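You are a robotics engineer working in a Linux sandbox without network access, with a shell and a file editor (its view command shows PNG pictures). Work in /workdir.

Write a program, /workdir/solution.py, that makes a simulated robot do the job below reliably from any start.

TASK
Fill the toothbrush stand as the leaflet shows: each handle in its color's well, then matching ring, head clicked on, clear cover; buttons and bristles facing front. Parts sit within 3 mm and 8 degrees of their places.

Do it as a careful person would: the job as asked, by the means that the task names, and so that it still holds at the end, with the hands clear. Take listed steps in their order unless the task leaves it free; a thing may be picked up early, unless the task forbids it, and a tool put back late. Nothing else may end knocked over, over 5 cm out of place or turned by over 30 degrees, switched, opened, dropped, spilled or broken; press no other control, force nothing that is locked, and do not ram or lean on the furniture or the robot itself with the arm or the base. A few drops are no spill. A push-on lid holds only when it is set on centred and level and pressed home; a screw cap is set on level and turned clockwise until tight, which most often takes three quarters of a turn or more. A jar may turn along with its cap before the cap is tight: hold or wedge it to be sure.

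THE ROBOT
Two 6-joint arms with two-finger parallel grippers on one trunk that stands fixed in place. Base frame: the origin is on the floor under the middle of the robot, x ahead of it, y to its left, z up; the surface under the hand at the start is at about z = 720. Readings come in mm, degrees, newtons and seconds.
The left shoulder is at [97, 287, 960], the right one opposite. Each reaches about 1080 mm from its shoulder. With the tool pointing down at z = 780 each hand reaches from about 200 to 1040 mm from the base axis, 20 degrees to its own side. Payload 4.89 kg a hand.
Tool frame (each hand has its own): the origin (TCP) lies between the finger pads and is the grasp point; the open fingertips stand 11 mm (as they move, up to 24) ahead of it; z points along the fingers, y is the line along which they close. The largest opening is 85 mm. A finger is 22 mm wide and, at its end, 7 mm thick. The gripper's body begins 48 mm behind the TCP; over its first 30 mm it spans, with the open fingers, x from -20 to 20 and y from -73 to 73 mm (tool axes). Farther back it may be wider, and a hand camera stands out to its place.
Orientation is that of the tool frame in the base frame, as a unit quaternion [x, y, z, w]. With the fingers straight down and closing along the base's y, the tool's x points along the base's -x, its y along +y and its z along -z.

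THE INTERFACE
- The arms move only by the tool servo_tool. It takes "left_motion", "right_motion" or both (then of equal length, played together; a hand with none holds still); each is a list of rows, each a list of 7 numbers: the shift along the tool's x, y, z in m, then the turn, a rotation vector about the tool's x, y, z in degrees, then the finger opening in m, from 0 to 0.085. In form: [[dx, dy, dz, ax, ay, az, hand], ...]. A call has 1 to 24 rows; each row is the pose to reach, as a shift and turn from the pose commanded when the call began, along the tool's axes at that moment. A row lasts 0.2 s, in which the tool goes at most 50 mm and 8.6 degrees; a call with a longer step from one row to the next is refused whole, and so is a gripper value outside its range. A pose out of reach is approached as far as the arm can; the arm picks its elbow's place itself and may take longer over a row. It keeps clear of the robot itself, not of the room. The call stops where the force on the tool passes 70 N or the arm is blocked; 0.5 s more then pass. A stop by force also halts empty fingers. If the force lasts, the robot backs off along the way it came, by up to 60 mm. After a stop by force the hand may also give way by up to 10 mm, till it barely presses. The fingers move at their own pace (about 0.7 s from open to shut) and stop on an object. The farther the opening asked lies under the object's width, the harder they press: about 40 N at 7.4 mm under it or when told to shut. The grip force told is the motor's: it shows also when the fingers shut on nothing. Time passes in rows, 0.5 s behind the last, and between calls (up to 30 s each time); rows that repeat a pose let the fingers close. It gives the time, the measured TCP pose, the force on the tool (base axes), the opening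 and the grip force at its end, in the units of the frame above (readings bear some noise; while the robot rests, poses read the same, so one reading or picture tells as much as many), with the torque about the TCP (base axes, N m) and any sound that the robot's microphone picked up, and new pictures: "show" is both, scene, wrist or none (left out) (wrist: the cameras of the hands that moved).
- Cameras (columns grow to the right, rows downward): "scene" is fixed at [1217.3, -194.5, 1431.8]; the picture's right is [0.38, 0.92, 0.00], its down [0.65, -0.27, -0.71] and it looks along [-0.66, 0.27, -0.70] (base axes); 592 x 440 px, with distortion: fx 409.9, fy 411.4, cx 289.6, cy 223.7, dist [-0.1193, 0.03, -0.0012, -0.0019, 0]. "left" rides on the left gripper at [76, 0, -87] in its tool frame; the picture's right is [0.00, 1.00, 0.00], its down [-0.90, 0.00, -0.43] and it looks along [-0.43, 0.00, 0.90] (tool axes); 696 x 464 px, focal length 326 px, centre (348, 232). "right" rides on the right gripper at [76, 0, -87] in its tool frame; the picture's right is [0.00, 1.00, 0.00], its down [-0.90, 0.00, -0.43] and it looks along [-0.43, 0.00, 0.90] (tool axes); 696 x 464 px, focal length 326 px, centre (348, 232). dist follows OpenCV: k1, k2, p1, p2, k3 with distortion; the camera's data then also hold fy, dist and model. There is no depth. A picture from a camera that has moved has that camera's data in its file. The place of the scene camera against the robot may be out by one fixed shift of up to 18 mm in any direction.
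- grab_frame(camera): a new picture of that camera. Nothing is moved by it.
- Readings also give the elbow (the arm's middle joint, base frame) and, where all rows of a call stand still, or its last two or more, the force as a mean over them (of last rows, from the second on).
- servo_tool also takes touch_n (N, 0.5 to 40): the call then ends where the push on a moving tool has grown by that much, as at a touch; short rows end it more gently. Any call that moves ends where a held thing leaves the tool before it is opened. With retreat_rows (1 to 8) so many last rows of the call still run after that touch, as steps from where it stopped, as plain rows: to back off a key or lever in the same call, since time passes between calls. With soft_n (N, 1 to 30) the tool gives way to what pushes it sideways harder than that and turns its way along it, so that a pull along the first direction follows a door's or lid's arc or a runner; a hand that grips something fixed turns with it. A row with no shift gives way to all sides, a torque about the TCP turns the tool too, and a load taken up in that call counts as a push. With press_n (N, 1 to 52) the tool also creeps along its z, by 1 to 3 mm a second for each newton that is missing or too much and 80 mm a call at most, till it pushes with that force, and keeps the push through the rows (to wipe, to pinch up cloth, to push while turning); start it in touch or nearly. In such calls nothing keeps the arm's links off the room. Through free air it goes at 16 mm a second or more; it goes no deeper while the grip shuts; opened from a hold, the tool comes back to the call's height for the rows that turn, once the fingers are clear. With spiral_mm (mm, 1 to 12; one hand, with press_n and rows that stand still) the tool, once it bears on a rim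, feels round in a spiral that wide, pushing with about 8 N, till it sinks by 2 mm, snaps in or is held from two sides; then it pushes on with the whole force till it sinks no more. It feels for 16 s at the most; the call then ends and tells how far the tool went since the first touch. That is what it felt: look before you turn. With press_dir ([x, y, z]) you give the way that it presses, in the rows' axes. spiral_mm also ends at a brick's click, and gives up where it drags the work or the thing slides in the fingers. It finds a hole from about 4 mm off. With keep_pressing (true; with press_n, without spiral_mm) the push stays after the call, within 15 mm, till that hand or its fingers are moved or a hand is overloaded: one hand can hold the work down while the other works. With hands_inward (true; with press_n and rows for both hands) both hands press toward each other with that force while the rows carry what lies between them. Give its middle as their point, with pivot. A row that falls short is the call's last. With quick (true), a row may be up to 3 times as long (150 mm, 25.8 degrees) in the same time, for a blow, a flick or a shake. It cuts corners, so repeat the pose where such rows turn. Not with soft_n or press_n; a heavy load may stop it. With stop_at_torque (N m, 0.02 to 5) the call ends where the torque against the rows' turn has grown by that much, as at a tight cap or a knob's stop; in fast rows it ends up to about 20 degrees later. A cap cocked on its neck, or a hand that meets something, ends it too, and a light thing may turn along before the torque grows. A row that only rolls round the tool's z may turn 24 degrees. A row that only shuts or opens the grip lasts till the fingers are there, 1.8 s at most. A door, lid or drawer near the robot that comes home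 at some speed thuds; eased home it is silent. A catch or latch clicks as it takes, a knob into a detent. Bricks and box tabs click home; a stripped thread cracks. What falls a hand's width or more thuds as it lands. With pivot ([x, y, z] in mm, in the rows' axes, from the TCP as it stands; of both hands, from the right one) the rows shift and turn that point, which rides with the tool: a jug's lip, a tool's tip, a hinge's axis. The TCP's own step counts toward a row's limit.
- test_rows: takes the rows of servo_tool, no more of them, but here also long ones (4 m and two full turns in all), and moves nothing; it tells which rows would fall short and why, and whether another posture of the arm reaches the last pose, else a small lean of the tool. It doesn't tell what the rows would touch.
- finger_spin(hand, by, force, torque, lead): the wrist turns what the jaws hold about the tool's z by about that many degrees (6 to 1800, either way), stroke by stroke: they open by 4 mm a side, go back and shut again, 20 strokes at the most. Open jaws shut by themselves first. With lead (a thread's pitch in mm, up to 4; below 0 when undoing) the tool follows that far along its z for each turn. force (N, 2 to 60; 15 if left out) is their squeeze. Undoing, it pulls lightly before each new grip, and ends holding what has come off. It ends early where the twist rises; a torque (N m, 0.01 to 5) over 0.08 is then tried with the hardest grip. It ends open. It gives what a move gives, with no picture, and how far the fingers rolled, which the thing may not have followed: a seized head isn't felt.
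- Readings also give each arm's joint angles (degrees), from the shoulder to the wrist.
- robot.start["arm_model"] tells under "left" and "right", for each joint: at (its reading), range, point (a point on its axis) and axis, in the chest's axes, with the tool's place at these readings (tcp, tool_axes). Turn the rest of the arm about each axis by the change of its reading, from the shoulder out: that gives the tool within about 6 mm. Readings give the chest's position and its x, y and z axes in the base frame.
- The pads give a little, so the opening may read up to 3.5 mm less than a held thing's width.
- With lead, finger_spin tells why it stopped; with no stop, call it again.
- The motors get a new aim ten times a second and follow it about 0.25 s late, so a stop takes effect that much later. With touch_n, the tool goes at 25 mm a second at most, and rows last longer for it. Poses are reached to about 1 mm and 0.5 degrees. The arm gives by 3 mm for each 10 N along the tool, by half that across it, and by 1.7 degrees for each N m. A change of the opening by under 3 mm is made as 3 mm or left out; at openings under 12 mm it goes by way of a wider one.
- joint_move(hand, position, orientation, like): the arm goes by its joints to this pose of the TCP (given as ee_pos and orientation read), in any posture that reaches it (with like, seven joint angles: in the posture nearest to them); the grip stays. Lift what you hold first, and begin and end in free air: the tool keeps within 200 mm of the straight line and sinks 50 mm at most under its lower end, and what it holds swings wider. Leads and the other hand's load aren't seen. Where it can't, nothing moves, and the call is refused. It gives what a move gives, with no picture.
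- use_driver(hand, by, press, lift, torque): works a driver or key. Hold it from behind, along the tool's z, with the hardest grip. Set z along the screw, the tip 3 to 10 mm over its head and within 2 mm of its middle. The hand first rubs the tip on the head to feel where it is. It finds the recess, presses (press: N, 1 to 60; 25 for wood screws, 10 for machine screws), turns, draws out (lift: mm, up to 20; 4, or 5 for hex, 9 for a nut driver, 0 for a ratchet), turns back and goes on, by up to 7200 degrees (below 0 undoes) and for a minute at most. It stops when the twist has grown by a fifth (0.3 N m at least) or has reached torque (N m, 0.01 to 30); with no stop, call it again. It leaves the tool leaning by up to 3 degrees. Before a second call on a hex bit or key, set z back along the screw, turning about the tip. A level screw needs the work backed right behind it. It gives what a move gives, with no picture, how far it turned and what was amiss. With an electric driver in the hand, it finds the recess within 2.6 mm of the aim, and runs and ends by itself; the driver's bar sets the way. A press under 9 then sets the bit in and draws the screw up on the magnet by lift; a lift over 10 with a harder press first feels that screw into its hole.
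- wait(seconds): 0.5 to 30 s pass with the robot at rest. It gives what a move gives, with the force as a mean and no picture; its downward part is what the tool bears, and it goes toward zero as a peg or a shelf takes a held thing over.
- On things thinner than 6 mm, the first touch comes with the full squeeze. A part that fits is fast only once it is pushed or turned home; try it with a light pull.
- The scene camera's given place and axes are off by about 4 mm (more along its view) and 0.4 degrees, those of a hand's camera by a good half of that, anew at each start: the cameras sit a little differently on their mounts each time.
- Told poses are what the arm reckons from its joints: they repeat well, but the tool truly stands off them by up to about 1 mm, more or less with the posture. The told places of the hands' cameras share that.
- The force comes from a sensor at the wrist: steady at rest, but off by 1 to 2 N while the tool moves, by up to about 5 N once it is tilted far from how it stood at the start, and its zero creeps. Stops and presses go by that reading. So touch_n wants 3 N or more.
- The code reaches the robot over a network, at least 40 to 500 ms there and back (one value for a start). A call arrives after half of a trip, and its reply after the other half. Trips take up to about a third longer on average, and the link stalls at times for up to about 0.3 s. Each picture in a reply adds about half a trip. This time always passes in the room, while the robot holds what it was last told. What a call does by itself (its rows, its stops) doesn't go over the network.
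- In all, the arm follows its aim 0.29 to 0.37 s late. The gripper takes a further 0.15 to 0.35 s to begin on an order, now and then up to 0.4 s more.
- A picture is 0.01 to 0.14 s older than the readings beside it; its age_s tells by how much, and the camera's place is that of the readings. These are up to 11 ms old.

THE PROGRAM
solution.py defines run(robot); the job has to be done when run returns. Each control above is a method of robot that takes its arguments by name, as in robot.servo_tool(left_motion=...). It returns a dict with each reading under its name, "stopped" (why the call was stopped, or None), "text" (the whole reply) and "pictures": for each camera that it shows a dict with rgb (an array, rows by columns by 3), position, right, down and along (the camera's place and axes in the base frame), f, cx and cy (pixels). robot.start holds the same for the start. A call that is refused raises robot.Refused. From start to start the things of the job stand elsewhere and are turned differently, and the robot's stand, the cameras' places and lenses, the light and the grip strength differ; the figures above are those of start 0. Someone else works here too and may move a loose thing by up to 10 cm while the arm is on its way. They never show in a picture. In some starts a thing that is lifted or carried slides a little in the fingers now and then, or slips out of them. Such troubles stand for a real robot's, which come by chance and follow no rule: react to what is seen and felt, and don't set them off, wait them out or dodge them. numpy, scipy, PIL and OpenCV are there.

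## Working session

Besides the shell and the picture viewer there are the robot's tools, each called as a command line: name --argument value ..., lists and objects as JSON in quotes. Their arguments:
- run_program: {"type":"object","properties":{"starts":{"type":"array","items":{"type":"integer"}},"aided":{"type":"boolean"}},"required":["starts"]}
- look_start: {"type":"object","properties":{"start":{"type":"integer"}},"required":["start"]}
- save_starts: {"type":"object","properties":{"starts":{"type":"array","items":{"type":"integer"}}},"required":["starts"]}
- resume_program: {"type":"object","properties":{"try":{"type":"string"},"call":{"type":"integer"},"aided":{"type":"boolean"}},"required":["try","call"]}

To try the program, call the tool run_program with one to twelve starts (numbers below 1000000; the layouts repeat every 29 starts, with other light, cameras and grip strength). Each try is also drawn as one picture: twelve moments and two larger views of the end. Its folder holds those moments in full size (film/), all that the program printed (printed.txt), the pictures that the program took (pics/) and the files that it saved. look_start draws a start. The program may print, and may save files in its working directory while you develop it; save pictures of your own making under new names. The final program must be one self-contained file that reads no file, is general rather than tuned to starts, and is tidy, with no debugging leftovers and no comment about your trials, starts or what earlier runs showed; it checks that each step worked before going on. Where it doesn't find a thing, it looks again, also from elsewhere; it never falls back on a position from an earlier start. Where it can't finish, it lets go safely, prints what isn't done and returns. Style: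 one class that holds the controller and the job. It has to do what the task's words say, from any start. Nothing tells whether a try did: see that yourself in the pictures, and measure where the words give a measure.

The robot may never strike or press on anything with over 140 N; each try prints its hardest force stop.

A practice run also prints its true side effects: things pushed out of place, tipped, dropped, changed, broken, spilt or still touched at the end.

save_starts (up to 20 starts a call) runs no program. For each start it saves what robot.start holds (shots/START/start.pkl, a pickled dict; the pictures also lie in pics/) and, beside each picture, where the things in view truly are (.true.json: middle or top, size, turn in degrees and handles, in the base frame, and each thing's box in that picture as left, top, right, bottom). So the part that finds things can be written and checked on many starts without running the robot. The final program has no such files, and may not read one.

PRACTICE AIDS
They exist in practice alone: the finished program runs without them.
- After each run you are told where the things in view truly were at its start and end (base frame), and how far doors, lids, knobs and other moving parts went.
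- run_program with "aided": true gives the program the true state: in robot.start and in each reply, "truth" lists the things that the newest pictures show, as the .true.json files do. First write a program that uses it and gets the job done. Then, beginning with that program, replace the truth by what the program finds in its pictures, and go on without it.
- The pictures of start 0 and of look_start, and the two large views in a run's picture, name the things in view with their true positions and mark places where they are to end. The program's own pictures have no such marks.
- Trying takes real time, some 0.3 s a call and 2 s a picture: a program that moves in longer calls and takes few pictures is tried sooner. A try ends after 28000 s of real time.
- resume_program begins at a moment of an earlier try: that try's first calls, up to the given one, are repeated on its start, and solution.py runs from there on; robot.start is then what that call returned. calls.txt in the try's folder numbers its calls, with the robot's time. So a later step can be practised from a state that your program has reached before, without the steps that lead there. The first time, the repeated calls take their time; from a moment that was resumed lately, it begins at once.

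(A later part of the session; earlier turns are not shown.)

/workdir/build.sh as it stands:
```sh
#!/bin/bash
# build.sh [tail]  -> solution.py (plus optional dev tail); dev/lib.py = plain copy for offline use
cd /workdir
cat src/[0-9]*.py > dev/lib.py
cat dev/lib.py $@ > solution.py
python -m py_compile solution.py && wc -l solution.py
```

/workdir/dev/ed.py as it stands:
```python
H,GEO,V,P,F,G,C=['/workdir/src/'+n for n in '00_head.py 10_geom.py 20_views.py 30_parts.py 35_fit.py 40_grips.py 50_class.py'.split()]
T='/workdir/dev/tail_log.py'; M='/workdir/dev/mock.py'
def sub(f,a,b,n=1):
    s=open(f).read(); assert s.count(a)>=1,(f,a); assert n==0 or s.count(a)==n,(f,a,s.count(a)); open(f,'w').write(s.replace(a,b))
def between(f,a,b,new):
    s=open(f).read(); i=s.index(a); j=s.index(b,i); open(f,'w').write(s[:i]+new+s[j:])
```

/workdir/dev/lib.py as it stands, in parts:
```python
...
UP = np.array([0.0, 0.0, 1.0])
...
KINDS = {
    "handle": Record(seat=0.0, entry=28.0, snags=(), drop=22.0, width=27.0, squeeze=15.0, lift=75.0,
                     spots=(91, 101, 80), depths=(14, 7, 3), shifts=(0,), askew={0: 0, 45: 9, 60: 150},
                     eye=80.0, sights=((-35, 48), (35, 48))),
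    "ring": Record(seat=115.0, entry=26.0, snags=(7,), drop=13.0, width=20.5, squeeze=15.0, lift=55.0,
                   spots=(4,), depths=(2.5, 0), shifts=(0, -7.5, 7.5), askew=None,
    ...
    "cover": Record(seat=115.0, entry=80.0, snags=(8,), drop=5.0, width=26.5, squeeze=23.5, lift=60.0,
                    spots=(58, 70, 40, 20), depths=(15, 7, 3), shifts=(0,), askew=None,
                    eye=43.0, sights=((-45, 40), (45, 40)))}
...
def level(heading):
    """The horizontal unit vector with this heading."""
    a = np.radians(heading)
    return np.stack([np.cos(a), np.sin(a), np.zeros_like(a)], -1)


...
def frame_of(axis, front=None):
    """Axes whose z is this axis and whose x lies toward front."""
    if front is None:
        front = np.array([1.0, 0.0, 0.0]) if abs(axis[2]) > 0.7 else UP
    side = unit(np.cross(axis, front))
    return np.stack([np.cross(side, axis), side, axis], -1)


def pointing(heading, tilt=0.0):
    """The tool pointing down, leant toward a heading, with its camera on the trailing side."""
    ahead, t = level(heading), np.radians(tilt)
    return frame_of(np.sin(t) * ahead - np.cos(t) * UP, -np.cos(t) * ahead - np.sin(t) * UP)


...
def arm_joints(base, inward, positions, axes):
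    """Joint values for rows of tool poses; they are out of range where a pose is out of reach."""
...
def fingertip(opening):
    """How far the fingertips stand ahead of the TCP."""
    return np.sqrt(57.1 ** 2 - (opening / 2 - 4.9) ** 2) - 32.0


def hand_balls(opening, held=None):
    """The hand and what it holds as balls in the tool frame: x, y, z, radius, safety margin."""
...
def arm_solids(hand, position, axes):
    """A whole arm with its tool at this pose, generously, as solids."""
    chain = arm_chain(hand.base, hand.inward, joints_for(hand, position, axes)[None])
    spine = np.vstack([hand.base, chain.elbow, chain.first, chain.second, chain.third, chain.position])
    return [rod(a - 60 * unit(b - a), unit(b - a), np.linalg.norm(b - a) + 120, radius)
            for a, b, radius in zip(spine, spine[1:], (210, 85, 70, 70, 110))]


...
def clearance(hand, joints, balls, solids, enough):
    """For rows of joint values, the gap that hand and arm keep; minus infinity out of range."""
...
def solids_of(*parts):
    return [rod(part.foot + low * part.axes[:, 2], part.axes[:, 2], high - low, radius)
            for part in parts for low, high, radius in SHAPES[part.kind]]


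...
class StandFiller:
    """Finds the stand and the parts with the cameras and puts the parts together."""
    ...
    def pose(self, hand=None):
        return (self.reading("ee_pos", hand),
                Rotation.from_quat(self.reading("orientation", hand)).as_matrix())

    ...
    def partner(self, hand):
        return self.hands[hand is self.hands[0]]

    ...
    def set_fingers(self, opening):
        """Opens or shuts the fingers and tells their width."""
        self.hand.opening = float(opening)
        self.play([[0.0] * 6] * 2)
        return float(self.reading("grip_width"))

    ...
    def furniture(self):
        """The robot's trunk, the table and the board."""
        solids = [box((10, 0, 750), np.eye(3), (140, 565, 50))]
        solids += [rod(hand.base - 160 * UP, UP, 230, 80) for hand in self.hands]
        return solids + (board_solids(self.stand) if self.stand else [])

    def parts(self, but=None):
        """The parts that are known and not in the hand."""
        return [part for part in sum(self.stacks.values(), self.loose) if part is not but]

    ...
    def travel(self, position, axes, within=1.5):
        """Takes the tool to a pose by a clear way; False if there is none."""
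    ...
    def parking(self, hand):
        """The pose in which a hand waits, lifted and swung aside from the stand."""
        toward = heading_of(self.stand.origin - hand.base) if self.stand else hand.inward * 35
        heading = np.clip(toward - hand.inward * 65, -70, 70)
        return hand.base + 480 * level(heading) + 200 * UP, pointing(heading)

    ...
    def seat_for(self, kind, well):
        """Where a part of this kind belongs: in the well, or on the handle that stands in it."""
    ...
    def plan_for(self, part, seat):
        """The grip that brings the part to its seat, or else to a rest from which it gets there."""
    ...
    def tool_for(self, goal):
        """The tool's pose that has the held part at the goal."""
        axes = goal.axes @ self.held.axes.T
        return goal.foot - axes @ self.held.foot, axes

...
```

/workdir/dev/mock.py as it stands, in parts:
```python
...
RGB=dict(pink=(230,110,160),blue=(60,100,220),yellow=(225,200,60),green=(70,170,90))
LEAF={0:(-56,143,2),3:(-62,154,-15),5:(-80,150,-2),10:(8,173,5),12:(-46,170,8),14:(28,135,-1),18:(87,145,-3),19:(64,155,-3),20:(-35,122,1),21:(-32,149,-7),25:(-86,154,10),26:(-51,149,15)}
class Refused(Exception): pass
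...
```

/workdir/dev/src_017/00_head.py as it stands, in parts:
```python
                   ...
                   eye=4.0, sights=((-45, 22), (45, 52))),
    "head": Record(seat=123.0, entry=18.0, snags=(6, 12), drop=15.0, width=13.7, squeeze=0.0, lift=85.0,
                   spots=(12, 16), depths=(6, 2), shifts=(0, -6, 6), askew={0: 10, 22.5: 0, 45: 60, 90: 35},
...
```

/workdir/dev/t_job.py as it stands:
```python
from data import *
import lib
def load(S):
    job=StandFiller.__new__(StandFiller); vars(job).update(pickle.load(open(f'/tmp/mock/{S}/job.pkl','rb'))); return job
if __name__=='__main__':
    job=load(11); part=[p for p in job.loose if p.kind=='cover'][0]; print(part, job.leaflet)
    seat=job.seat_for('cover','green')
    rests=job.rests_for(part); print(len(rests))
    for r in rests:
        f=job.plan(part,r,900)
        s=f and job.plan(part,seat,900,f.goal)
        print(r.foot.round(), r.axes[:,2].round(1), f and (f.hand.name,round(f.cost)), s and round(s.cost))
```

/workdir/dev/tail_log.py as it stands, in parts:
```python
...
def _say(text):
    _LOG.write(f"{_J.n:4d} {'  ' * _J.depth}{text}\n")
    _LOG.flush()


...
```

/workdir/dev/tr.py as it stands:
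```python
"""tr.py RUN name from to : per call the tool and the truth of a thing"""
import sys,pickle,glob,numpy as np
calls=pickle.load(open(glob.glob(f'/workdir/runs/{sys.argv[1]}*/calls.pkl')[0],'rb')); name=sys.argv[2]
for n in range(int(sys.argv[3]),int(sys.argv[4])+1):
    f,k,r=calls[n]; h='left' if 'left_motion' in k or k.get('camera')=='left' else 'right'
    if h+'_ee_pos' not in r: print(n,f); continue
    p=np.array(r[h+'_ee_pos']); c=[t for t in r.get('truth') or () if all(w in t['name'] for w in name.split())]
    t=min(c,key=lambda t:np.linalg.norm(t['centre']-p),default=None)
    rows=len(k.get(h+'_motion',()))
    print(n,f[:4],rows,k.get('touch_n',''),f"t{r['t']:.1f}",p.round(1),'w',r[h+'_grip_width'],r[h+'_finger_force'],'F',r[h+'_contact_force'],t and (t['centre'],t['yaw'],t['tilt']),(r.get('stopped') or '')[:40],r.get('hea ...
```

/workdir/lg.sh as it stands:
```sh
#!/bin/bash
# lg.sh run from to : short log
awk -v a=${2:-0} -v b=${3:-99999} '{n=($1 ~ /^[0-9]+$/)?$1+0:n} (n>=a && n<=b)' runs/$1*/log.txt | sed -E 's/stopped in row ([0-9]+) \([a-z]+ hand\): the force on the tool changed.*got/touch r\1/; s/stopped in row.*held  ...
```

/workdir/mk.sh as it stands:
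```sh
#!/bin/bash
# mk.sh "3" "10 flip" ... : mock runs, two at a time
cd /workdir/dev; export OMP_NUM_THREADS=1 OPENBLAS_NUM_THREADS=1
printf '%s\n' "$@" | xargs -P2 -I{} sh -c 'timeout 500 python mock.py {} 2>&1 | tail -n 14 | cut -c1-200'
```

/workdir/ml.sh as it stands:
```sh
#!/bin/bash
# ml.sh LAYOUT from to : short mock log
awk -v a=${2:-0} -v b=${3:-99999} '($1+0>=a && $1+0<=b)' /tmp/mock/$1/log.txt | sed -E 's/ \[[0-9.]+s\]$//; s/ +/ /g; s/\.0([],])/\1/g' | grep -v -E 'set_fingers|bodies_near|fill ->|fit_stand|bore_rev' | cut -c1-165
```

View /workdir/pics/m.png

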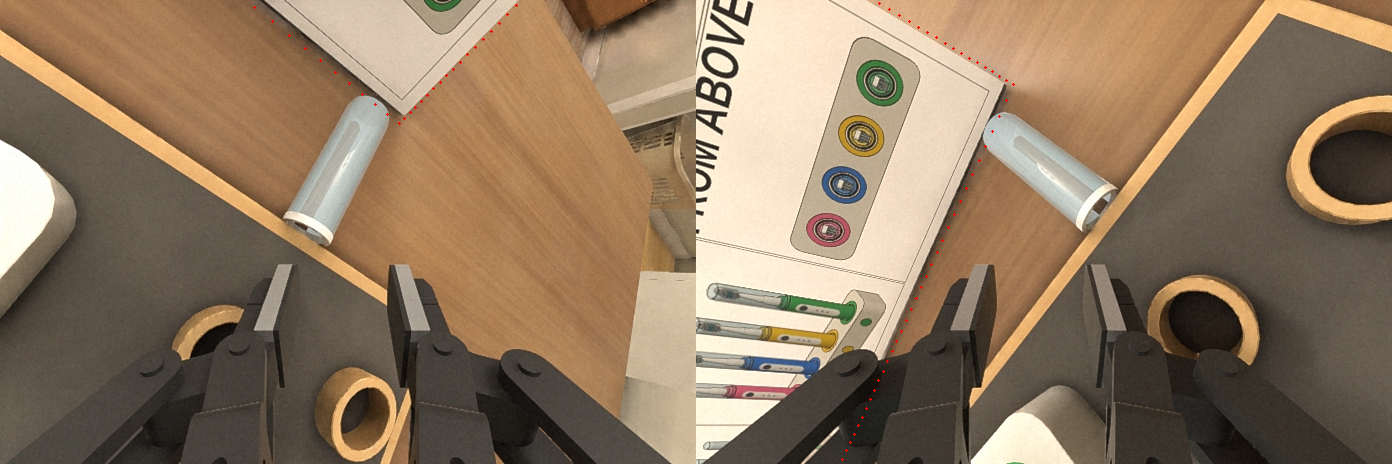

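```bash
cd /workdir && sed -i 's/^LEAF={0:/LEAF={11:(23,152,7),0:/' dev/mock.py && ./mk.sh 11 "11 flip" && ./ml.sh 11 0 9999 | grep -E 'fill .cover|plan_for' | tail -9
```

```text
== layout 11 {'flip': 1}
Not done: the cover at the green well.
== 11 ['cover [938.  83. 733.] T90'] calls 618 shots 183 takes 15 t 1125 real 186
== layout 11 {}
Not done: the cover at the green well.
== 11 ['cover [936. 169. 733.] T90'] calls 618 shots 183 takes 15 t 1129 real 194
 409 > fill (cover blue) t=705
 413 plan_for () -> <plan right c5 pos[ 0. 0. 67.49] tilt0 cam135 trueFalse to blue>
 432 > fill (cover yellow) t=748
 441 plan_for () -> <plan right c0 pos[ 0. 0. 67.49] tilt0 cam-165 trueFalse to yellow>
 460 > fill (cover green) t=802
 465 best_fit ((v462 v465)) -> (< cover 937,125.9,733.5 y-179.3 T89.7@-89> 1.00) TRUE [937. 126. 733.] y-179 T90 d[ 0. -0.1 0.5] [0, 54, 0, 466 plan_for () -> No 465
 538 > fill (cover green) t=960
 543 best_fit ((v540 v543)) -> (< cover 937,125.9,733.6 y-178.8 T89.6@-89> 1.00) TRUE [937. 126. 733.] y-179 T90 d[-0. 543 plan_for () -> None
 563 fit_sta 543 plan_for () -> None
```

```bash
cd /workdir/dev && cat > t_11.py <<'EOF'
from t_job import *
job=load(11); job.hand=job.hands[[h.name for h in job.hands].index('right')]
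for h in (91.,):
  ax=level(h); part=Record(kind='cover',colour=None,foot=np.array([937,126,733.3])-43*ax,axes=frame_of(ax)); job.loose=[part]
  for hand in job.hands:
    print(hand.name,hand.base)
    for spot in (20,40,58,70):
      for tilt in (-30,-15,0,15,30,45):
        out=[]
        for hd in (91.,-89.):
            A=pointing(hd,tilt); pos=part.foot+spot*ax+A@(0,0,7-fingertip(26.5))
            r=[]
            for up in (0,60):
              j=arm_joints(hand.base,hand.inward,(pos+up*UP)[None],A[None]); b=hand_balls(41.5)
              waiting = arm_solids(job.partner(hand), *job.parking(job.partner(hand)))
              r.append('%5.1f/%5.1f'%(clearance(hand,j,b,[job.leaflet],30)[0],clearance(hand,j,b,job.furniture()+waiting+solids_of(*job.parts(but=part)),30)[0]))
            out.append(' '.join(r)+' '+str(j[0].round().astype(int)))
        if spot in (20,58): print(spot,tilt,' | '.join(out))
EOF
python t_11.py
```

```text
left [ 60.  419.9 959.7]
20 -30 -74.5/  3.0 -22.6/ 30.0 [ -3  71  31   3 120  95] |  -inf/ -inf  -inf/ -inf [-19  85   0 -11  62 -67]
20 -15 -55.9/  5.0  -0.9/ 30.0 [ -7  75  20   2 105  99] |  -inf/ -inf  -inf/ -inf [-16  84   0  -4  76 -73]
20 0  -inf/ -inf  -inf/ -inf [-12  84   0   0  90 103] |  -inf/ -inf  -inf/ -inf [-12  84   0   0  90 -77]
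20 15  -inf/ -inf  -inf/ -inf [-16  84   0  -4  76 107] | -55.9/  5.0  -0.9/ 30.0 [ -7  75  20   2 105 -81]
20 30  -inf/ -inf  -inf/ -inf [-19  85   0 -11  62 113] | -74.5/  3.0 -22.6/ 30.0 [ -3  71  31   3 120 -85]
20 45  -inf/ -inf  -inf/ -inf [-22  87   0 -21  49 121] | -107.6/  1.6 -56.5/ 30.0 [  0  71  37   1 135 -89]
58 -30 -75.1/  3.0 -25.7/ 30.0 [ -1  69  35   1 120  92] |  -inf/ -inf  -inf/ -inf [-17  85   0 -10  62 -69]
58 -15 -56.3/  5.0  -0.7/ 30.0 [ -5  71  27   2 105  96] |  -inf/ -inf  -inf/ -inf [-13  84   0  -4  75 -75]
58 0 -38.7/  7.4  -inf/ -inf [ -9  80   7   0  90 100] | -38.7/  7.4  -inf/ -inf [ -9  80   7   0  90 -80]
58 15  -inf/ -inf  -inf/ -inf [-13  84   0  -4  75 105] | -56.3/  5.0  -0.7/ 30.0 [ -5  71  27   2 105 -84]
58 30  -inf/ -inf  -inf/ -inf [-17  85   0 -10  62 111] | -75.1/  3.0 -33.6/ 30.0 [ -1  69  35   1 120 -88]
58 45  -inf/ -inf  -inf/ -inf [-20  87   0 -20  49 118] | -87.8/  1.6 -55.3/ 30.0 [  3  70  40  -2 135 -92]
right [  60.  -420.1  959.7]
20 -30  -inf/ -inf  -inf/ -inf [ 30  85   0 -15 116  58] |  -inf/ -inf  -inf/ -inf [  16   87    0    9   61 -107]
20 -15  -inf/ -inf  -inf/ -inf [ 27  84   0  -7 103  64] |  -inf/ -inf  -inf/ -inf [  20   85    0    5   76 -109]
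20 0  -inf/ -inf  -inf/ -inf [23 84  0  0 90 68] |  -inf/ -inf  -inf/ -inf [  23   84    0    0   90 -112]
20 15  -inf/ -inf  -inf/ -inf [20 85  0  5 76 71] |  -inf/ -inf  -inf/ -inf [  27   84    0   -7  103 -116]
20 30  -inf/ -inf  -inf/ -inf [16 87  0  9 61 73] |  -inf/ -inf  -inf/ -inf [  30   85    0  -15  116 -122]
20 45  -inf/ -inf  -inf/ -inf [13 90  0 12 46 73] |  -inf/ -inf  -inf/ -inf [  32   86    0  -27  127 -130]
58 -30  -inf/ -inf  -inf/ -inf [ 31  85   0 -16 116  56] |  -inf/ -inf  -inf/ -inf [  18   87    0   10   61 -110]
58 -15  -inf/ -inf  -inf/ -inf [ 29  84   0  -7 103  62] |  -inf/ -inf  -inf/ -inf [  22   85    0    5   76 -111]
58 0  -inf/ -inf  -inf/ -inf [25 84  0  0 90 66] |  -inf/ -inf  -inf/ -inf [  25   84    0    0   90 -114]
58 15  -inf/ -inf  -inf/ -inf [22 85  0  5 76 69] |  -inf/ -inf  -inf/ -inf [  29   84    0   -7  103 -118]
58 30  -inf/ -inf  -inf/ -inf [18 87  0 10 61 70] |  -inf/ -inf  -inf/ -inf [  31   85    0  -16  116 -124]
58 45  -inf/ -inf  -inf/ -inf [15 90  0 14 47 70] |  -inf/ -inf  -inf/ -inf [  34   86    0  -28  126 -132]
```

```bash
cd /workdir/dev && python - <<'EOF'
from ed import *
sub(H,'spots=(58, 70, 40, 20), depths=(15, 7, 3), shifts=(0,)','spots=(58, 70, 40, 20), depths=(15, 7, 3), shifts=(0, -7, 7)')
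sub(H,'spots=(91, 101, 80), depths=(14, 7, 3), shifts=(0,)','spots=(91, 101, 80), depths=(14, 7, 3), shifts=(0, -7, 7)')
EOF
cd .. && ./build.sh dev/tail_log.py && cd dev && cat > t_11.py <<'EOF'
from t_job import *
job=load(11); job.hand=job.hands[[h.name for h in job.hands].index('right')]
for h in (91.,-89.):
  ax=level(h); part=Record(kind='cover',colour=None,foot=np.array([937,126,733.3])-43*ax,axes=frame_of(ax)); job.loose=[part]
  t=time.time(); p=job.plan_for(part,job.seat_for('cover','green'))
  print(h,p and (p.hand.name,p.cost,p.position,(part.axes@p.axes)[:,2],(part.axes@p.axes)[:,1],p.goal.foot,p.goal.axes[:,2]),time.time()-t)
EOF
python t_11.py
```

```text
1773 solution.py
91.0 ('right', np.float64(110.47261881112684), array([20.58, -5.51, 12.47]), array([ 0.19,  0.61, -0.77]), array([0.97, 0.02, 0.26]), array([ 772.98, -136.25,  745.29]), array([-1.  , -0.02,  0.  ])) 42.21999526023865
-89.0 ('right', np.float64(91.66650789746163), array([19.46,  5.21, 68.24]), array([ 0.17,  0.71, -0.68]), array([-0.97, -0.02, -0.26]), array([823.  ,  13.14, 853.04]), array([0., 0., 1.])) 0.7860851287841797
```

```bash
cd /workdir && W=170 ./lg.sh 017_start25 392 427; python dev/tr.py 017_start25 "brush head" 396 420 | cut -c1-150;  W=170 ./lg.sh 017_start11 429 468
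```

```text
 392 best_fit (< head 668.5,475.8,766.7 y55.6 T0.0@72> 0.91) y55 T0 d[-1.5 -0.2 -1.3] 
 392 plan_for <plan left c44 pos[ 0. 0. 31.07] tilt0 cam22 to yellow>
 395 fit_part (< head 668.9,475.6,766.7 y55.6 T0.0@71> 0.91) y55 T0 d[-1.1 -0.4 -1.3]
 406 fit_part (<yellow handle 598.1,547.1,805.4 y45.4 T0.6@109> 0.80) y45 T0 d[-0.9 0.1 -3.6]
 406 aim  y46 T0 d[-0.6 0.8 1.8]
 412 lower  h=14.9 F[-0.5 0.1 -0.9] grip 12.4 37.2
 419 ! None snap F[-0.8, -1.1, 19.9]
 421 click  h=3.5 F[0.4 0.3 3. ] grip 12.4 36.9
 427 best_fit (< head 598.9,547,895.7 y46.7 T0.4@-71> 0.88) y46 T1 d[-1.1 0. -1.3] 
 427 face_front 
 427 > fill (head green) t=734
396 serv 5 7 t697.7 [669.6 475.3 767.1] w 28.8 0.1 F [-0.2, -0.5, 0.7] ([670.0, 476.0, 768.0], 55.0, 0)  
397 serv 2  t698.7 [668.8 476.2 767.1] w 28.8 0.0 F [0.3, 0.3, 0.2] ([670.0, 476.0, 768.0], 55.0, 0)  
398 serv 2  t699.8 [668.6 474.7 766.1] w 28.8 0.0 F [0.0, -0.2, 0.3] ([670.0, 476.0, 768.0], 55.0, 0)  
399 serv 2  t700.9 [668.9 476.4 767.2] w 28.8 0.0 F [-0.1, -0.2, 0.0] ([670.0, 476.0, 768.0], 55.0, 0)  
400 serv 2  t702.0 [669.6 475.4 766.1] w 28.8 0.1 F [0.0, -0.1, 0.1] ([670.0, 476.0, 768.0], 55.0, 0)  
401 serv 2 5 t703.0 [668.3 475.7 762.1] w 28.8 0.0 F [-0.2, -0.2, 0.6] ([670.0, 476.0, 768.0], 55.0, 0)  
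402 serv 2  t704.5 [668.4 476.  762.2] w 12.4 36.9 F [0.4, 1.1, 0.6] ([670.0, 475.0, 768.0], 56.0, 1)  
403 serv 4  t706.0 [668.4 475.6 782.2] w 12.8 37.1 F [-0.1, -0.1, 0.2] ([670.0, 475.0, 785.0], 57.0, 1)  
404 serv 4  t707.5 [668.3 475.6 846.7] w 12.4 36.6 F [0.2, 0.1, -0.2] ([670.0, 475.0, 849.0], 57.0, 1)  
405 serv 8  t709.7 [597.9 549.  934.3] w 12.4 36.3 F [0.0, 0.0, 0.2] ([599.0, 548.0, 937.0], 46.0, 0)  
406 grab_frame
407 serv 2 7 t711.6 [597.3 547.8 915.4] w 12.4 37.0 F [-0.6, 0.1, 0.3] ([598.0, 547.0, 918.0], 46.0, 1)  
408 serv 2  t712.7 [597.4 547.7 915.4] w 12.4 37.1 F [-0.2, -0.3, 0.1] ([598.0, 547.0, 918.0], 46.0, 1)  
409 serv 2  t713.7 [597.4 547.8 915.4] w 12.4 36.3 F [-0.2, -0.2, 0.5] ([598.0, 547.0, 918.0], 46.0, 1)  
410 serv 2  t714.8 [597.4 547.8 915.4] w 12.4 36.6 F [-0.1, -0.2, 0.4] ([598.0, 547.0, 918.0], 46.0, 1)  
411 serv 2  t715.9 [597.6 547.8 915.1] w 12.4 37.1 F [-0.4, 0.0, 0.2] ([599.0, 547.0, 917.0], 46.0, 1)  
412 serv 7 5 t717.3 [597.6 547.9 906.1] w 12.4 37.2 F [-0.5, 0.1, -0.9] ([599.0, 547.0, 909.0], 46.0, 1) stopped in row 4 (left hand): the force  
413 serv 2  t718.4 [597.7 548.  903.6] w 12.4 36.8 F [-0.1, -0.2, -0.6] ([599.0, 547.0, 906.0], 46.0, 1)  
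414 serv 2  t719.5 [597.5 547.8 902.7] w 12.4 36.9 F [0.3, 0.0, 4.6] ([599.0, 547.0, 905.0], 46.0, 1)  
415 serv 2  t720.5 [598.5 547.8 900.9] w 12.4 36.1 F [0.0, 0.1, 6.9] ([599.0, 547.0, 903.0], 46.0, 1)  
416 serv 2  t721.6 [598.2 547.8 900.3] w 12.4 37.1 F [-0.1, 0.6, 11.9] ([599.0, 547.0, 903.0], 46.0, 1)  
417 serv 2  t722.7 [598.5 547.8 899.2] w 12.4 36.6 F [-0.1, -0.1, 16.0] ([600.0, 547.0, 902.0], 46.0, 1)  
418 serv 2  t723.7 [598.9 548.2 898.4] w 12.4 36.7 F [-0.2, -0.2, 21.3] ([600.0, 547.0, 901.0], 46.0, 1)  
419 serv 2  t724.8 [598.7 548.1 894.5] w 12.4 37.0 F [-0.8, -1.1, 19.9] ([600.0, 547.0, 897.0], 46.0, 1)  snap
420 serv 2  t725.9 [598.3 547.6 894.6] w 12.4 36.5 F [0.2, 0.2, 5.4] ([599.0, 547.0, 897.0], 46.0, 1)  
 429 best_fit (< head 639.9,-86.8,766.9 y26.9 T0.0@89> 0.84) y25 T0 d[-0.1 0.2 -1.1] 
 429 plan_for <plan right c6 pos[ 0. 0. 31.07] tilt0 cam22 to pink>
 434 fit_part (< head 640.2,-88,766.9 y26.9 T0.0@86> 0.86) y25 T0 d[ 0.2 -1. -1.1]
 445 fit_part (<pink handle 636.3,12.2,806.2 y0 T0.4@52> 0.79) y0 T0 d[-0.7 0.2 -2.8]
 445 aim  y-1 T1 d[ 0.2 -0.7 -1.8]
 451 lower  h=13.5 F[-0.9 -0.1 -1.9] grip 12.4 43.7
 460 ! None snap F[-1.6, -2.4, 27.3]
 462 click  h=0.9 F[-0.2 -0.7 3.1] grip 12.4 44.0
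 468 best_fit (< head 636.6,12.2,896.4 y-0.1 T0.6@-127> 0.83) y0 T1 d[-0.4 -0.8 -0.6] 
 468 face_front 
 468 > fill (head blue) t=963
```

```bash
cd /workdir && sed -i 's/snags=(6, 12), drop=15.0/snags=(6, 12), drop=16.0/' src/00_head.py && grep -h -n -E 'left the tool|thud' runs/01[4567]*/log.txt | cut -c1-60,200-330; W=140 ./lg.sh 016_start3 186 312 | grep -v -E '^ <(blue|yellow|green| cover| head|pink ring)|aim|lower|fit_part'; sed -n '/start3/,$p' /dev/null; python dev/tr.py 016_start3 "pink sonic handle" 286 296 | cut -c1-150
```

```text
1048:1959       ! stopped in row 7 (right hand): the held th
116: 210         ! stopped in row 16 (left hand): the held t
120: 211       ! None thud, thud at [552.0, 258.3, 887.9] F[
160: 273         ! stopped in row 7 (right hand): the held t
283: 485       ! stopped in row 15 (right hand): the held th
 193 put False
 196 set_aside True
 200 best_fit (<pink handle 888.6,-166.7,802.3 y-80 T0.0@150> 0.78) y-80 T0 d[-0.4 0.3 -0.7] 
 200 plan_for <plan right c8 pos[ 0. 0. 111.45] tilt0 cam-30 to pink>
 225 best_fit (<pink handle 582.5,-41,808.1 y0.5 T0.4@100> 0.62) y1 T0 d[ 0.5 1. -0.9] 
 225 plan_for <plan right c8 pos[ 0. 0. 111.45] tilt0 cam-30 to pink>
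 247 put False
 272 put False
 273 ! LEFT F[-0.6, 0.1, 0.4]
 273 travel ([ 683.65 -186.12 883.4 ]) -> False
 273 put False
 273 set_aside False
 292 survey 
 <pink handle 646.2,-183.6,802.0 y-41 T0.0@77> y-40 T0 d[ 1.2 1.4 -1. ]
 296 best_fit (<pink handle 645.7,-183.6,802.3 y-39.3 T0.0@150> 0.63) y-40 T0 d[ 0.7 1.4 -0.7] 
 296 plan_for <plan right c11 pos[ 0. 0. 111.45] tilt0 cam30 to pink>
286 grab_frame
287 serv 17  t493.5 [ 722.9   24.3 1087.2] w 85.2 0.1 F [0.8, -0.3, 0.0] ([645.0, -185.0, 803.0], -40.0, 0)  
288 serv 6  t495.4 [ 708.    21.4 1086.2] w 85.2 0.1 F [0.5, -0.1, 0.4] ([645.0, -185.0, 803.0], -40.0, 0)  
289 grab_frame
290 serv 18  t499.9 [ 434.6   39.  1110.1] w 85.2 0.0 F [0.1, -0.1, 0.0] ([645.0, -185.0, 803.0], -40.0, 0)  
291 serv 3  t501.2 [ 424.9   36.6 1108.1] w 85.2 0.1 F [-0.1, 0.1, 0.7] ([645.0, -185.0, 803.0], -40.0, 0)  
292 grab_frame
293 serv 16  t514.3 [ 610.4 -212.6  916.7] w 85.2 0.0 F [-1.9, 0.7, -0.1] ([645.0, -185.0, 803.0], -40.0, 0)  
294 grab_frame
295 serv 16  t518.3 [ 647.4 -224.   917.5] w 85.2 0.0 F [-2.5, -0.3, -0.2] ([645.0, -185.0, 803.0], -40.0, 0)  
296 grab_frame
```

```bash
cd /workdir && cat > dev/tail_drop.py <<'EOF'


_DROPS, _COUNT, _put = {("handle", 2), ("ring", 3), ("head", 2), ("cover", 2)}, {}, StandFiller.put


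def _dropping(self, goal, true=True):
    _COUNT[goal.kind] = _COUNT.get(goal.kind, 0) + 1
    if (goal.kind, _COUNT[goal.kind]) in _DROPS:
        position, axes = self.tool_for(goal)
        here, frame = self.pose()
        spot = 0.7 * here + 0.3 * position
        spot[2] = here[2] + 25
        self.travel(spot, frame)
        _say("DROPPING thud")
        self.set_fingers(60)
        self.set_fingers(KINDS[goal.kind].squeeze)
    return _put(self, goal, true)


StandFiller.put = _dropping
EOF
cat dev/tail_log.py dev/tail_drop.py > dev/tail_both.py && ./build.sh dev/tail_both.py && ./mk.sh "11 flip" "19 twist slip=2,9,13"
```

```text
1793 solution.py
== layout 19 {'twist': 1, 'slip': '2,9,13'}
  [226] slip 9
  [226] ring lies at [579. -54. 736.] heading -180 front up 0.0
  [298] HAND HITS handle [587.  63. 738.] -2
  [323] slip 13
  [323] ring lies at [870. -71. 736.] heading 0 front up 0.0
== 19 OK calls 669 shots 178 takes 26 t 1159 real 97
== layout 11 {'flip': 1}
== 11 OK calls 501 shots 131 takes 17 t 881 real 105
```

run_program --starts '[11,18,20,21]' --aided true

```text
start 11: the program ran to its end; ended at 2032 s after 1034 calls; force stops 0; side effects: none; picture: runs/018_start11/film.png
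truly, at the start (base frame, mm): pink sonic handle middle [930.0, 18.0, 803.0], turned -30.0 degrees; pink name ring middle [453.0, -193.0, 731.0], turned 29.0 degrees; brush cover middle [573.0, 97.0, 763.0], turned -70.0 degrees; blue sonic handle middle [530.0, 18.0, 803.0], turned 40.0 degrees; blue name ring middle [915.0, -231.0, 724.0], turned -93.0 degrees; brush cover middle [487.0, -108.0, 775.0], turned 35.0 degrees; yellow sonic handle middle [1005.0, 18.0, 803.0], turned 60.0 degrees; yellow name ring middle [494.0, -173.0, 736.0], turned 40.0 degrees; brush cover middle [937.0, 126.0, 733.0], turned -179.0 degrees; green sonic handle middle [455.0, 18.0, 803.0], turned -55.0 degrees; green name ring middle [865.0, -137.0, 736.0], turned 0.0 degrees; brush cover middle [760.0, 78.0, 775.0], turned 3.0 degrees; sonic brush head middle [640.0, -87.0, 768.0], turned 25.0 degrees; sonic brush head middle [700.0, -87.0, 768.0], turned -40.0 degrees; sonic brush head middle [760.0, -88.0, 768.0], turned 10.0 degrees; sonic brush head middle [820.0, -87.0, 768.0], turned 55.0 degrees
truly, at the end (base frame, mm): pink sonic handle middle [637.0, 13.0, 809.0], turned 1.0 degrees; brush cover middle [638.0, 13.0, 896.0], turned -71.0 degrees; blue sonic handle middle [699.0, 13.0, 809.0], turned 0.0 degrees; blue name ring middle [700.0, 13.0, 857.0], turned -64.0 degrees; brush cover middle [822.0, 13.0, 896.0], turned 35.0 degrees; yellow sonic handle middle [761.0, 13.0, 809.0], turned 0.0 degrees; brush cover middle [761.0, 13.0, 896.0], turned -49.0 degrees; green sonic handle middle [823.0, 13.0, 809.0], turned 0.0 degrees; green name ring middle [823.0, 13.0, 857.0], turned 13.0 degrees; brush cover middle [699.0, 13.0, 896.0], turned 1.0 degrees; sonic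 brush head middle [823.0, 13.0, 897.0], turned -1.0 degrees

start 18: the program ran to its end; ended at 2303 s after 1027 calls; force stops 0; side effects: none; picture: runs/018_start18/film.png
truly, at the start (base frame, mm): pink sonic handle middle [930.0, 18.0, 803.0], turned -30.0 degrees; pink name ring middle [454.0, -215.0, 724.0], turned 56.0 degrees; brush cover middle [456.0, 68.0, 775.0], turned -147.0 degrees; blue sonic handle middle [530.0, 18.0, 803.0], turned 40.0 degrees; blue name ring middle [930.0, -137.0, 736.0], turned 0.0 degrees; brush cover middle [634.0, 127.0, 737.0], turned 6.0 degrees; yellow sonic handle middle [1005.0, 18.0, 803.0], turned 60.0 degrees; yellow name ring middle [636.0, -157.0, 736.0], turned -172.0 degrees; brush cover middle [909.0, -231.0, 733.0], turned 176.0 degrees; green sonic handle middle [455.0, 18.0, 803.0], turned -55.0 degrees; green name ring middle [865.0, -137.0, 736.0], turned 0.0 degrees; brush cover middle [905.0, 123.0, 746.0], turned 129.0 degrees; sonic brush head middle [640.0, -87.0, 768.0], turned 25.0 degrees; sonic brush head middle [700.0, -87.0, 768.0], turned -40.0 degrees; sonic brush head middle [760.0, -88.0, 768.0], turned 10.0 degrees; sonic brush head middle [820.0, -87.0, 768.0], turned 55.0 degrees
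truly, at the end (base frame, mm): pink sonic handle middle [637.0, 13.0, 809.0], turned 0.0 degrees; brush cover middle [700.0, 12.0, 896.0], turned -173.0 degrees; blue sonic handle middle [699.0, 12.0, 809.0], turned 0.0 degrees; blue name ring middle [700.0, 12.0, 857.0], turned 36.0 degrees; brush cover middle [636.0, 13.0, 896.0], turned -57.0 degrees; yellow sonic handle middle [761.0, 13.0, 809.0], turned 0.0 degrees; brush cover middle [824.0, 12.0, 896.0], turned 51.0 degrees; green sonic handle middle [823.0, 13.0, 809.0], turned -1.0 degrees; green name ring middle [824.0, 13.0, 857.0], turned 15.0 degrees; brush cover middle [762.0, 12.0, 896.0], turned 98.0 degrees; sonic brush head middle [761.0, 13.0, 897.0], turned -1.0 degrees

start 20: the program ran to its end; ended at 2133 s after 930 calls; force stops 0; side effects: none; picture: runs/018_start20/film.png
truly, at the start (base frame, mm): pink sonic handle middle [880.0, 68.0, 803.0], turned -30.0 degrees; pink name ring middle [602.0, -98.0, 736.0], turned -179.0 degrees; brush cover middle [420.0, -39.0, 775.0], turned 106.0 degrees; blue sonic handle middle [480.0, 68.0, 803.0], turned 40.0 degrees; blue name ring middle [869.0, -111.0, 736.0], turned 177.0 degrees; brush cover middle [311.0, -24.0, 733.0], turned -88.0 degrees; yellow sonic handle middle [955.0, 68.0, 803.0], turned 60.0 degrees; yellow name ring middle [516.0, -150.0, 724.0], turned 101.0 degrees; brush cover middle [987.0, -87.0, 775.0], turned -69.0 degrees; green sonic handle middle [405.0, 68.0, 803.0], turned -55.0 degrees; green name ring middle [815.0, -87.0, 736.0], turned 0.0 degrees; brush cover middle [792.0, 169.0, 754.0], turned 180.0 degrees; sonic brush head middle [590.0, -37.0, 768.0], turned 25.0 degrees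; sonic brush head middle [650.0, -37.0, 768.0], turned -40.0 degrees; sonic brush head middle [710.0, -38.0, 768.0], turned 10.0 degrees; sonic brush head middle [770.0, -37.0, 768.0], turned 55.0 degrees
truly, at the end (base frame, mm): pink sonic handle middle [587.0, 63.0, 809.0], turned 0.0 degrees; brush cover middle [588.0, 62.0, 896.0], turned 135.0 degrees; blue sonic handle middle [649.0, 63.0, 809.0], turned 0.0 degrees; brush cover middle [774.0, 61.0, 896.0], turned 138.0 degrees; yellow sonic handle middle [711.0, 63.0, 809.0], turned 0.0 degrees; brush cover middle [712.0, 63.0, 896.0], turned -69.0 degrees; green sonic handle middle [773.0, 62.0, 809.0], turned 0.0 degrees; green name ring middle [774.0, 62.0, 857.0], turned 15.0 degrees; brush cover middle [649.0, 63.0, 896.0], turned -180.0 degrees; sonic brush head middle [773.0, 62.0, 897.0], turned -1.0 degrees
Not done: the handle at the green well.

start 21: the program ran to its end; ended at 1448 s after 781 calls; force stops 0; side effects: none; picture: runs/018_start21/film.png
truly, at the start (base frame, mm): pink sonic handle middle [880.0, 68.0, 803.0], turned -30.0 degrees; pink name ring middle [679.0, 139.0, 731.0], turned 72.0 degrees; brush cover middle [527.0, 154.0, 763.0], turned -124.0 degrees; blue sonic handle middle [480.0, 68.0, 803.0], turned 40.0 degrees; blue name ring middle [861.0, -90.0, 736.0], turned -51.0 degrees; brush cover middle [384.0, -29.0, 775.0], turned -136.0 degrees; yellow sonic handle middle [955.0, 68.0, 803.0], turned 60.0 degrees; yellow name ring middle [438.0, -85.0, 736.0], turned 171.0 degrees; brush cover middle [924.0, -47.0, 775.0], turned 147.0 degrees; green sonic handle middle [405.0, 68.0, 803.0], turned -55.0 degrees; green name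 ring middle [815.0, -87.0, 736.0], turned 0.0 degrees; brush cover middle [952.0, -194.0, 733.0], turned 0.0 degrees; sonic brush head middle [590.0, -37.0, 768.0], turned 25.0 degrees; sonic brush head middle [650.0, -37.0, 768.0], turned -40.0 degrees; sonic brush head middle [710.0, -38.0, 768.0], turned 10.0 degrees; sonic brush head middle [770.0, -37.0, 768.0], turned 55.0 degrees
truly, at the end (base frame, mm): pink sonic handle middle [588.0, 63.0, 809.0], turned 0.0 degrees; pink name ring middle [587.0, 63.0, 857.0], turned 19.0 degrees; brush cover middle [587.0, 63.0, 896.0], turned -139.0 degrees; blue sonic handle middle [649.0, 63.0, 809.0], turned 0.0 degrees; brush cover middle [649.0, 63.0, 896.0], turned -170.0 degrees; yellow sonic handle middle [711.0, 63.0, 809.0], turned -2.0 degrees; brush cover middle [711.0, 64.0, 896.0], turned 146.0 degrees; green sonic handle middle [773.0, 63.0, 809.0], turned 0.0 degrees; brush cover middle [773.0, 64.0, 896.0], turned 159.0 degrees; sonic brush head middle [649.0, 63.0, 897.0], turned 0.0 degrees
```

```bash
cd /workdir && sed -i 's/\[:230\]/[:330]/g' dev/sm.py && python dev/sm.py 018 | awk 'length($0)>62 || /==/'
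```

```text
== 018_start11
97 handle blue: (ha39/40) Pr11 THUD THUD PUT-F ASIDE SURVEY (ha41/41) Pr16 h-0 (ha-1/0)
166 handle yellow: (ha61/60) Pl118 (ha54/60) Pl109 h-1 (ha7/6) (ha-0/-1)
330 ring yellow: Pr1 THUD PUT-F ASIDE SURVEY Pr68>rest h2 Pr55 h8 (ha-1/-1)
507 head blue: (he-41/-40) Pr7 THUD THUD PUT-F ASIDE SURVEY (he97/-15) Pr124>rest h-1 (he-34/-32) Pr14 h12 click1/12.4 (he-1/-1)
719 cover blue: Pr4 THUD PUT-F ASIDE SURVEY Pr43>rest h-0 Pr111 h-4
815 cover yellow: Pr92 h70 h70 h70 PUT-F h-4 ASIDE Pr64>rest h-0 Pr77 h-2
== 018_start18
96 handle blue: (ha40/40) Pr11 THUD THUD PUT-F ASIDE SURVEY (ha40/40) Pr16 h-1 (ha0/0)
166 handle yellow: (ha61/60) (ha61/60) Pl121 (ha66/60) Pl75 h-0 (ha-5/-6) (ha0/0)
502 head blue: (he-41/-40) Pr8 THUD THUD PUT-F ASIDE SURVEY (he-170/55) NOPLAN (he12/10) Pr36 h12 click0/12.4 (he1/1)
582 head yellow: (he-0/55) NOPLAN (he54/55) Pr10 h12 click1/12.4 (he-1/-1)
623 head green: (he114/-177) NOPLAN SURVEY (he-163/-177) Pr86>rest h-1 (he-74/-75) Pr11 h11 click0/12.4 (he0/0)
813 cover yellow: Pr105>rest h-4 Pr131 h79 h80 h80 PUT-F h0 ASIDE Pr134 h0
== 018_start20
96 handle blue: (ha40/40) Pr11 THUD THUD PUT-F ASIDE SURVEY (ha39/39) Pr16 h0 (ha1/1)
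457 head blue: (he-41/-40) Pl9 THUD THUD PUT-F ASIDE SURVEY (he177/-110) NOPLAN (he11/10) Pl38 h12 click0/12.5 (he-0/0)
539 head yellow: (he-105/-110) NOPLAN (he55/55) Pl18 h12 click0/12.5 (he-2/0)
582 head green: (he-96/-110) NOPLAN SURVEY (he1/-110) NOPLAN SURVEY (he-178/-110) NOPLAN SURVEY (he-100/-110) Pl129>rest h-1 (he-127/-127) Pl12 h12 click-0/12.5 (he-1/-1)
738 cover blue: Pl103 THUD PUT-F ASIDE SURVEY Pr72>rest Pr45>rest h-2 Pr125 h-4
== 018_start21
95 handle blue: (ha39/40) Pr11 THUD THUD PUT-F ASIDE SURVEY (ha41/41) Pr16 h-0 (ha0/0)
458 head blue: (he-40/-40) Pr7 THUD THUD PUT-F ASIDE SURVEY (he-40/-40) Pr27 h12 click1/12.6 (he0/0)
```

```bash
cd /workdir && grep -E 'best_fit.*< head|plan_for' runs/018_start20/log.txt | awk '$1>480 && $1<700' | sed -E 's/ +/ /g' | cut -c1-190; grep -E 'best_fit.*< head|plan_for' runs/018_start18/log.txt | awk '$1>530 && $1<700' | sed -E 's/ +/ /g' | cut -c1-190; grep -E 'green handle' runs/018_start20/log.txt | tail -5 | sed -E 's/ +/ /g'| cut -c1-190
```

```text
 501 best_fit ((v499 v501)) -> (< head 586.1,88.6,762.6 y177.4 T97.0@-178> 0.36) TRUE [644.0, 20.0, 761.0] y-110.0 T47 d[-57.9 68.6 1.6] [0.6s]
 501 plan_for () -> None [80.9s]
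 505 best_fit ((v503 v505)) -> (< head 710.6,-38.1,767.3 y10.7 T0.0@-10> 0.91) TRUE [710.0, -38.0, 768.0] y10.0 T0 d[ 0.6 -0.1 -0.7] [0.4s]
 505 plan_for () -> <plan left c38 pos[ 0. 0. 31.07] tilt0 cam22 trueTrue to blue> [3.0s]
 539 best_fit ((v537 v539)) -> (< head 649.5,62.7,896.4 y-0.4 T0.7@-132> 0.76) TRUE [649.0, 63.0, 897.0] y0.0 T1 d[ 0.5 -0.3 -0.6] [0.4s]
 543 best_fit ((v541 v543)) -> (< head 595.7,90.0,760.7 y-104.9 T106.7@1> 0.48) TRUE [644.0, 20.0, 761.0] y-110.0 T47 d[-48.3 70. -0.3] [0.7s]
 543 plan_for () -> None [76.1s]
 547 best_fit ((v545 v547)) -> (< head 770.8,-37.7,767.1 y55.1 T0.0@-31> 0.93) TRUE [770.0, -37.0, 768.0] y55.0 T0 d[ 0.8 -0.7 -0.9] [0.4s]
 547 plan_for () -> <plan left c18 pos[-5.54 2.3 31.07] tilt0 cam-23 trueTrue to yellow> [0.8s]
 582 best_fit ((v580 v582)) -> (< head 711.9,63.0,895.5 y-2.1 T0.5@-39> 0.80) TRUE [711.0, 63.0, 897.0] y0.0 T0 d[ 0.9 0. -1.5] [0.4s]
 586 best_fit ((v584 v586)) -> (< head 595.8,90.4,759.3 y-95.7 T126.0@1> 0.37) TRUE [644.0, 20.0, 761.0] y-110.0 T47 d[-48.2 70.4 -1.7] [0.6s]
 586 plan_for () -> None [70.5s]
 607 best_fit ((v605 v607)) -> (< head 748.8,36.0,759.2 y1.1 T96.7@1> 0.54) TRUE [644.0, 20.0, 761.0] y-110.0 T47 d[104.8 16. -1.8] [0.6s]
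 607 plan_for () -> None [76.6s]
 629 best_fit ((v627 v629)) -> (< head 630.3,191.1,730.7 y-178.4 T99.9@5> 0.45) TRUE [644.0, 20.0, 761.0] y-110.0 T47 d[-13.7 171.1 -30.3] [0.5s]
 629 plan_for () -> None [66.3s]
 651 best_fit ((v649 v651)) -> (< head 645.0,19.6,760.3 y-100.0 T45.5@87> 0.76) TRUE [644.0, 20.0, 761.0] y-110.0 T47 d[ 1. -0.4 -0.7] [0.4s]
 651 plan_for () -> <plan left c129 pos[ 1.85 21.87 25.28] tilt52 cam85 trueFalse to < head 680.2,-87.5,767.1 y-135.0 T0.0@0>> [7.1s]
 674 best_fit ((v672 v674)) -> (< head 681.0,-88.8,767.0 y-126.9 T0.0@-134> 0.92) TRUE [680.0, -88.0, 768.0] y-127.0 T0 d[ 1. -0.8 -1. ] [0.4s]
 674 plan_for () -> <plan left c12 pos[-2.3 0.95 30.9 ] tilt8 cam-23 trueTrue to green> [0.4s]
 543 best_fit ((v541 v543)) -> (< head 800.4,38.9,763.0 y-169.5 T93.5@-180> 0.43) TRUE [820.0, -88.0, 768.0] y55.0 T0 d[-19.6 126.9 -5. ] [0.7s]
 543 plan_for () -> None [67.0s]
 547 best_fit ((v545 v547)) -> (< head 759.7,-88.5,767.4 y12.2 T0.0@121> 0.82) TRUE [760.0, -88.0, 768.0] y10.0 T0 d[-0.3 -0.5 -0.6] [0.4s]
 547 plan_for () -> <plan right c36 pos[ 0. 0. 31.07] tilt0 cam22 trueTrue to blue> [2.7s]
 582 best_fit ((v580 v582)) -> (< head 698.5,11.3,897.2 y1.3 T0.6@176> 0.81) TRUE [699.0, 12.0, 897.0] y1.0 T1 d[-0.5 -0.7 0.2] [0.4s]
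 586 best_fit ((v584 v586)) -> (< head 797.2,40.9,749.0 y-0.5 T78.6@-2> 0.63) TRUE [820.0, -88.0, 768.0] y55.0 T0 d[-22.8 128.9 -19. ] [0.5s]
 586 plan_for () -> None [70.3s]
 590 best_fit ((v588 v590)) -> (< head 819.9,-88.3,767.6 y53.8 T0.0@93> 0.88) TRUE [820.0, -88.0, 768.0] y55.0 T0 d[-0.1 -0.3 -0.4] [0.4s]
 590 plan_for () -> <plan right c10 pos[-2.3 0.95 30.9 ] tilt8 cam-23 trueTrue to yellow> [0.3s]
 623 best_fit ((v621 v623)) -> (< head 761.0,11.7,897.0 y-0.8 T0.2@-57> 0.90) TRUE [761.0, 12.0, 897.0] y-1.0 T0 d[ 0. -0.3 -0. ] [0.3s]
 627 best_fit ((v625 v627)) -> (< head 797.9,41.4,732.3 y113.9 T94.0@175> 0.67) TRUE [731.0, -90.0, 739.0] y-177.0 T90 d[ 66.9 131.4 -6.7] [0.5s]
 627 plan_for () -> None [68.9s]
 649 best_fit ((v647 v649)) -> (< head 730.3,-90.0,737.1 y-163.1 T89.0@-87> 0.93) TRUE [731.0, -90.0, 739.0] y-177.0 T90 d[-0.7 0. -1.9] [0.7s]
 649 plan_for () -> <plan right c86 pos[16.73 -0.07 28.98] tilt30 cam-0 trueFalse to < head 729.6,-138.3,767.0 y-75.0 T0.0@0>> [1.8s]
 676 best_fit ((v674 v676)) -> (< head 727.2,-140.3,767.3 y-74.5 T0.0@154> 0.90) TRUE [728.0, -139.0, 768.0] y-75.0 T0 d[-0.8 -1.3 -0.7] [0.5s]
 676 plan_for () -> <plan right c11 pos[ 2.3 0.95 30.9 ] tilt8 cam22 trueTrue to green> [0.3s]
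 241 best_fit ((v239 v241)) -> (<green handle 772.9,61.9,807.1 y0.5 T0.2@108> 0.66) TRUE [773.0, 63.0, 809.0] y0.0 T0 d[-0.1 -1.1 -1.9] [0.0s]
 403 fit_part ((v403)) -> (<green handle 772.8,62.1,807.1 y0.5 T0.2@108> 0.67) TRUE [773.0, 63.0, 809.0] y0.0 T0 d[-0.2 -0.9 -1.9] [0.0s]
 419 best_fit ((v417 v419)) -> (<green handle 773.0,61.7,811.5 y0.8 T0.3@56> 0.57) TRUE [773.0, 63.0, 809.0] y0.0 T0 d[ 0. -1.3 2.5] [0.0s]
 690 fit_part ((v690)) -> (<green handle 772.6,60.9,811.5 y0.8 T0.3@56> 0.67) TRUE [773.0, 63.0, 809.0] y0.0 T0 d[-0.4 -2.1 2.5] [0.0s]
 916 fit_part ((v916)) -> (<green handle 773.4,61.7,811.5 y0.8 T0.3@56> 0.55) TRUE [773.0, 62.0, 809.0] y0.0 T0 d[ 0.4 -0.3 2.5] [0.0s]
```

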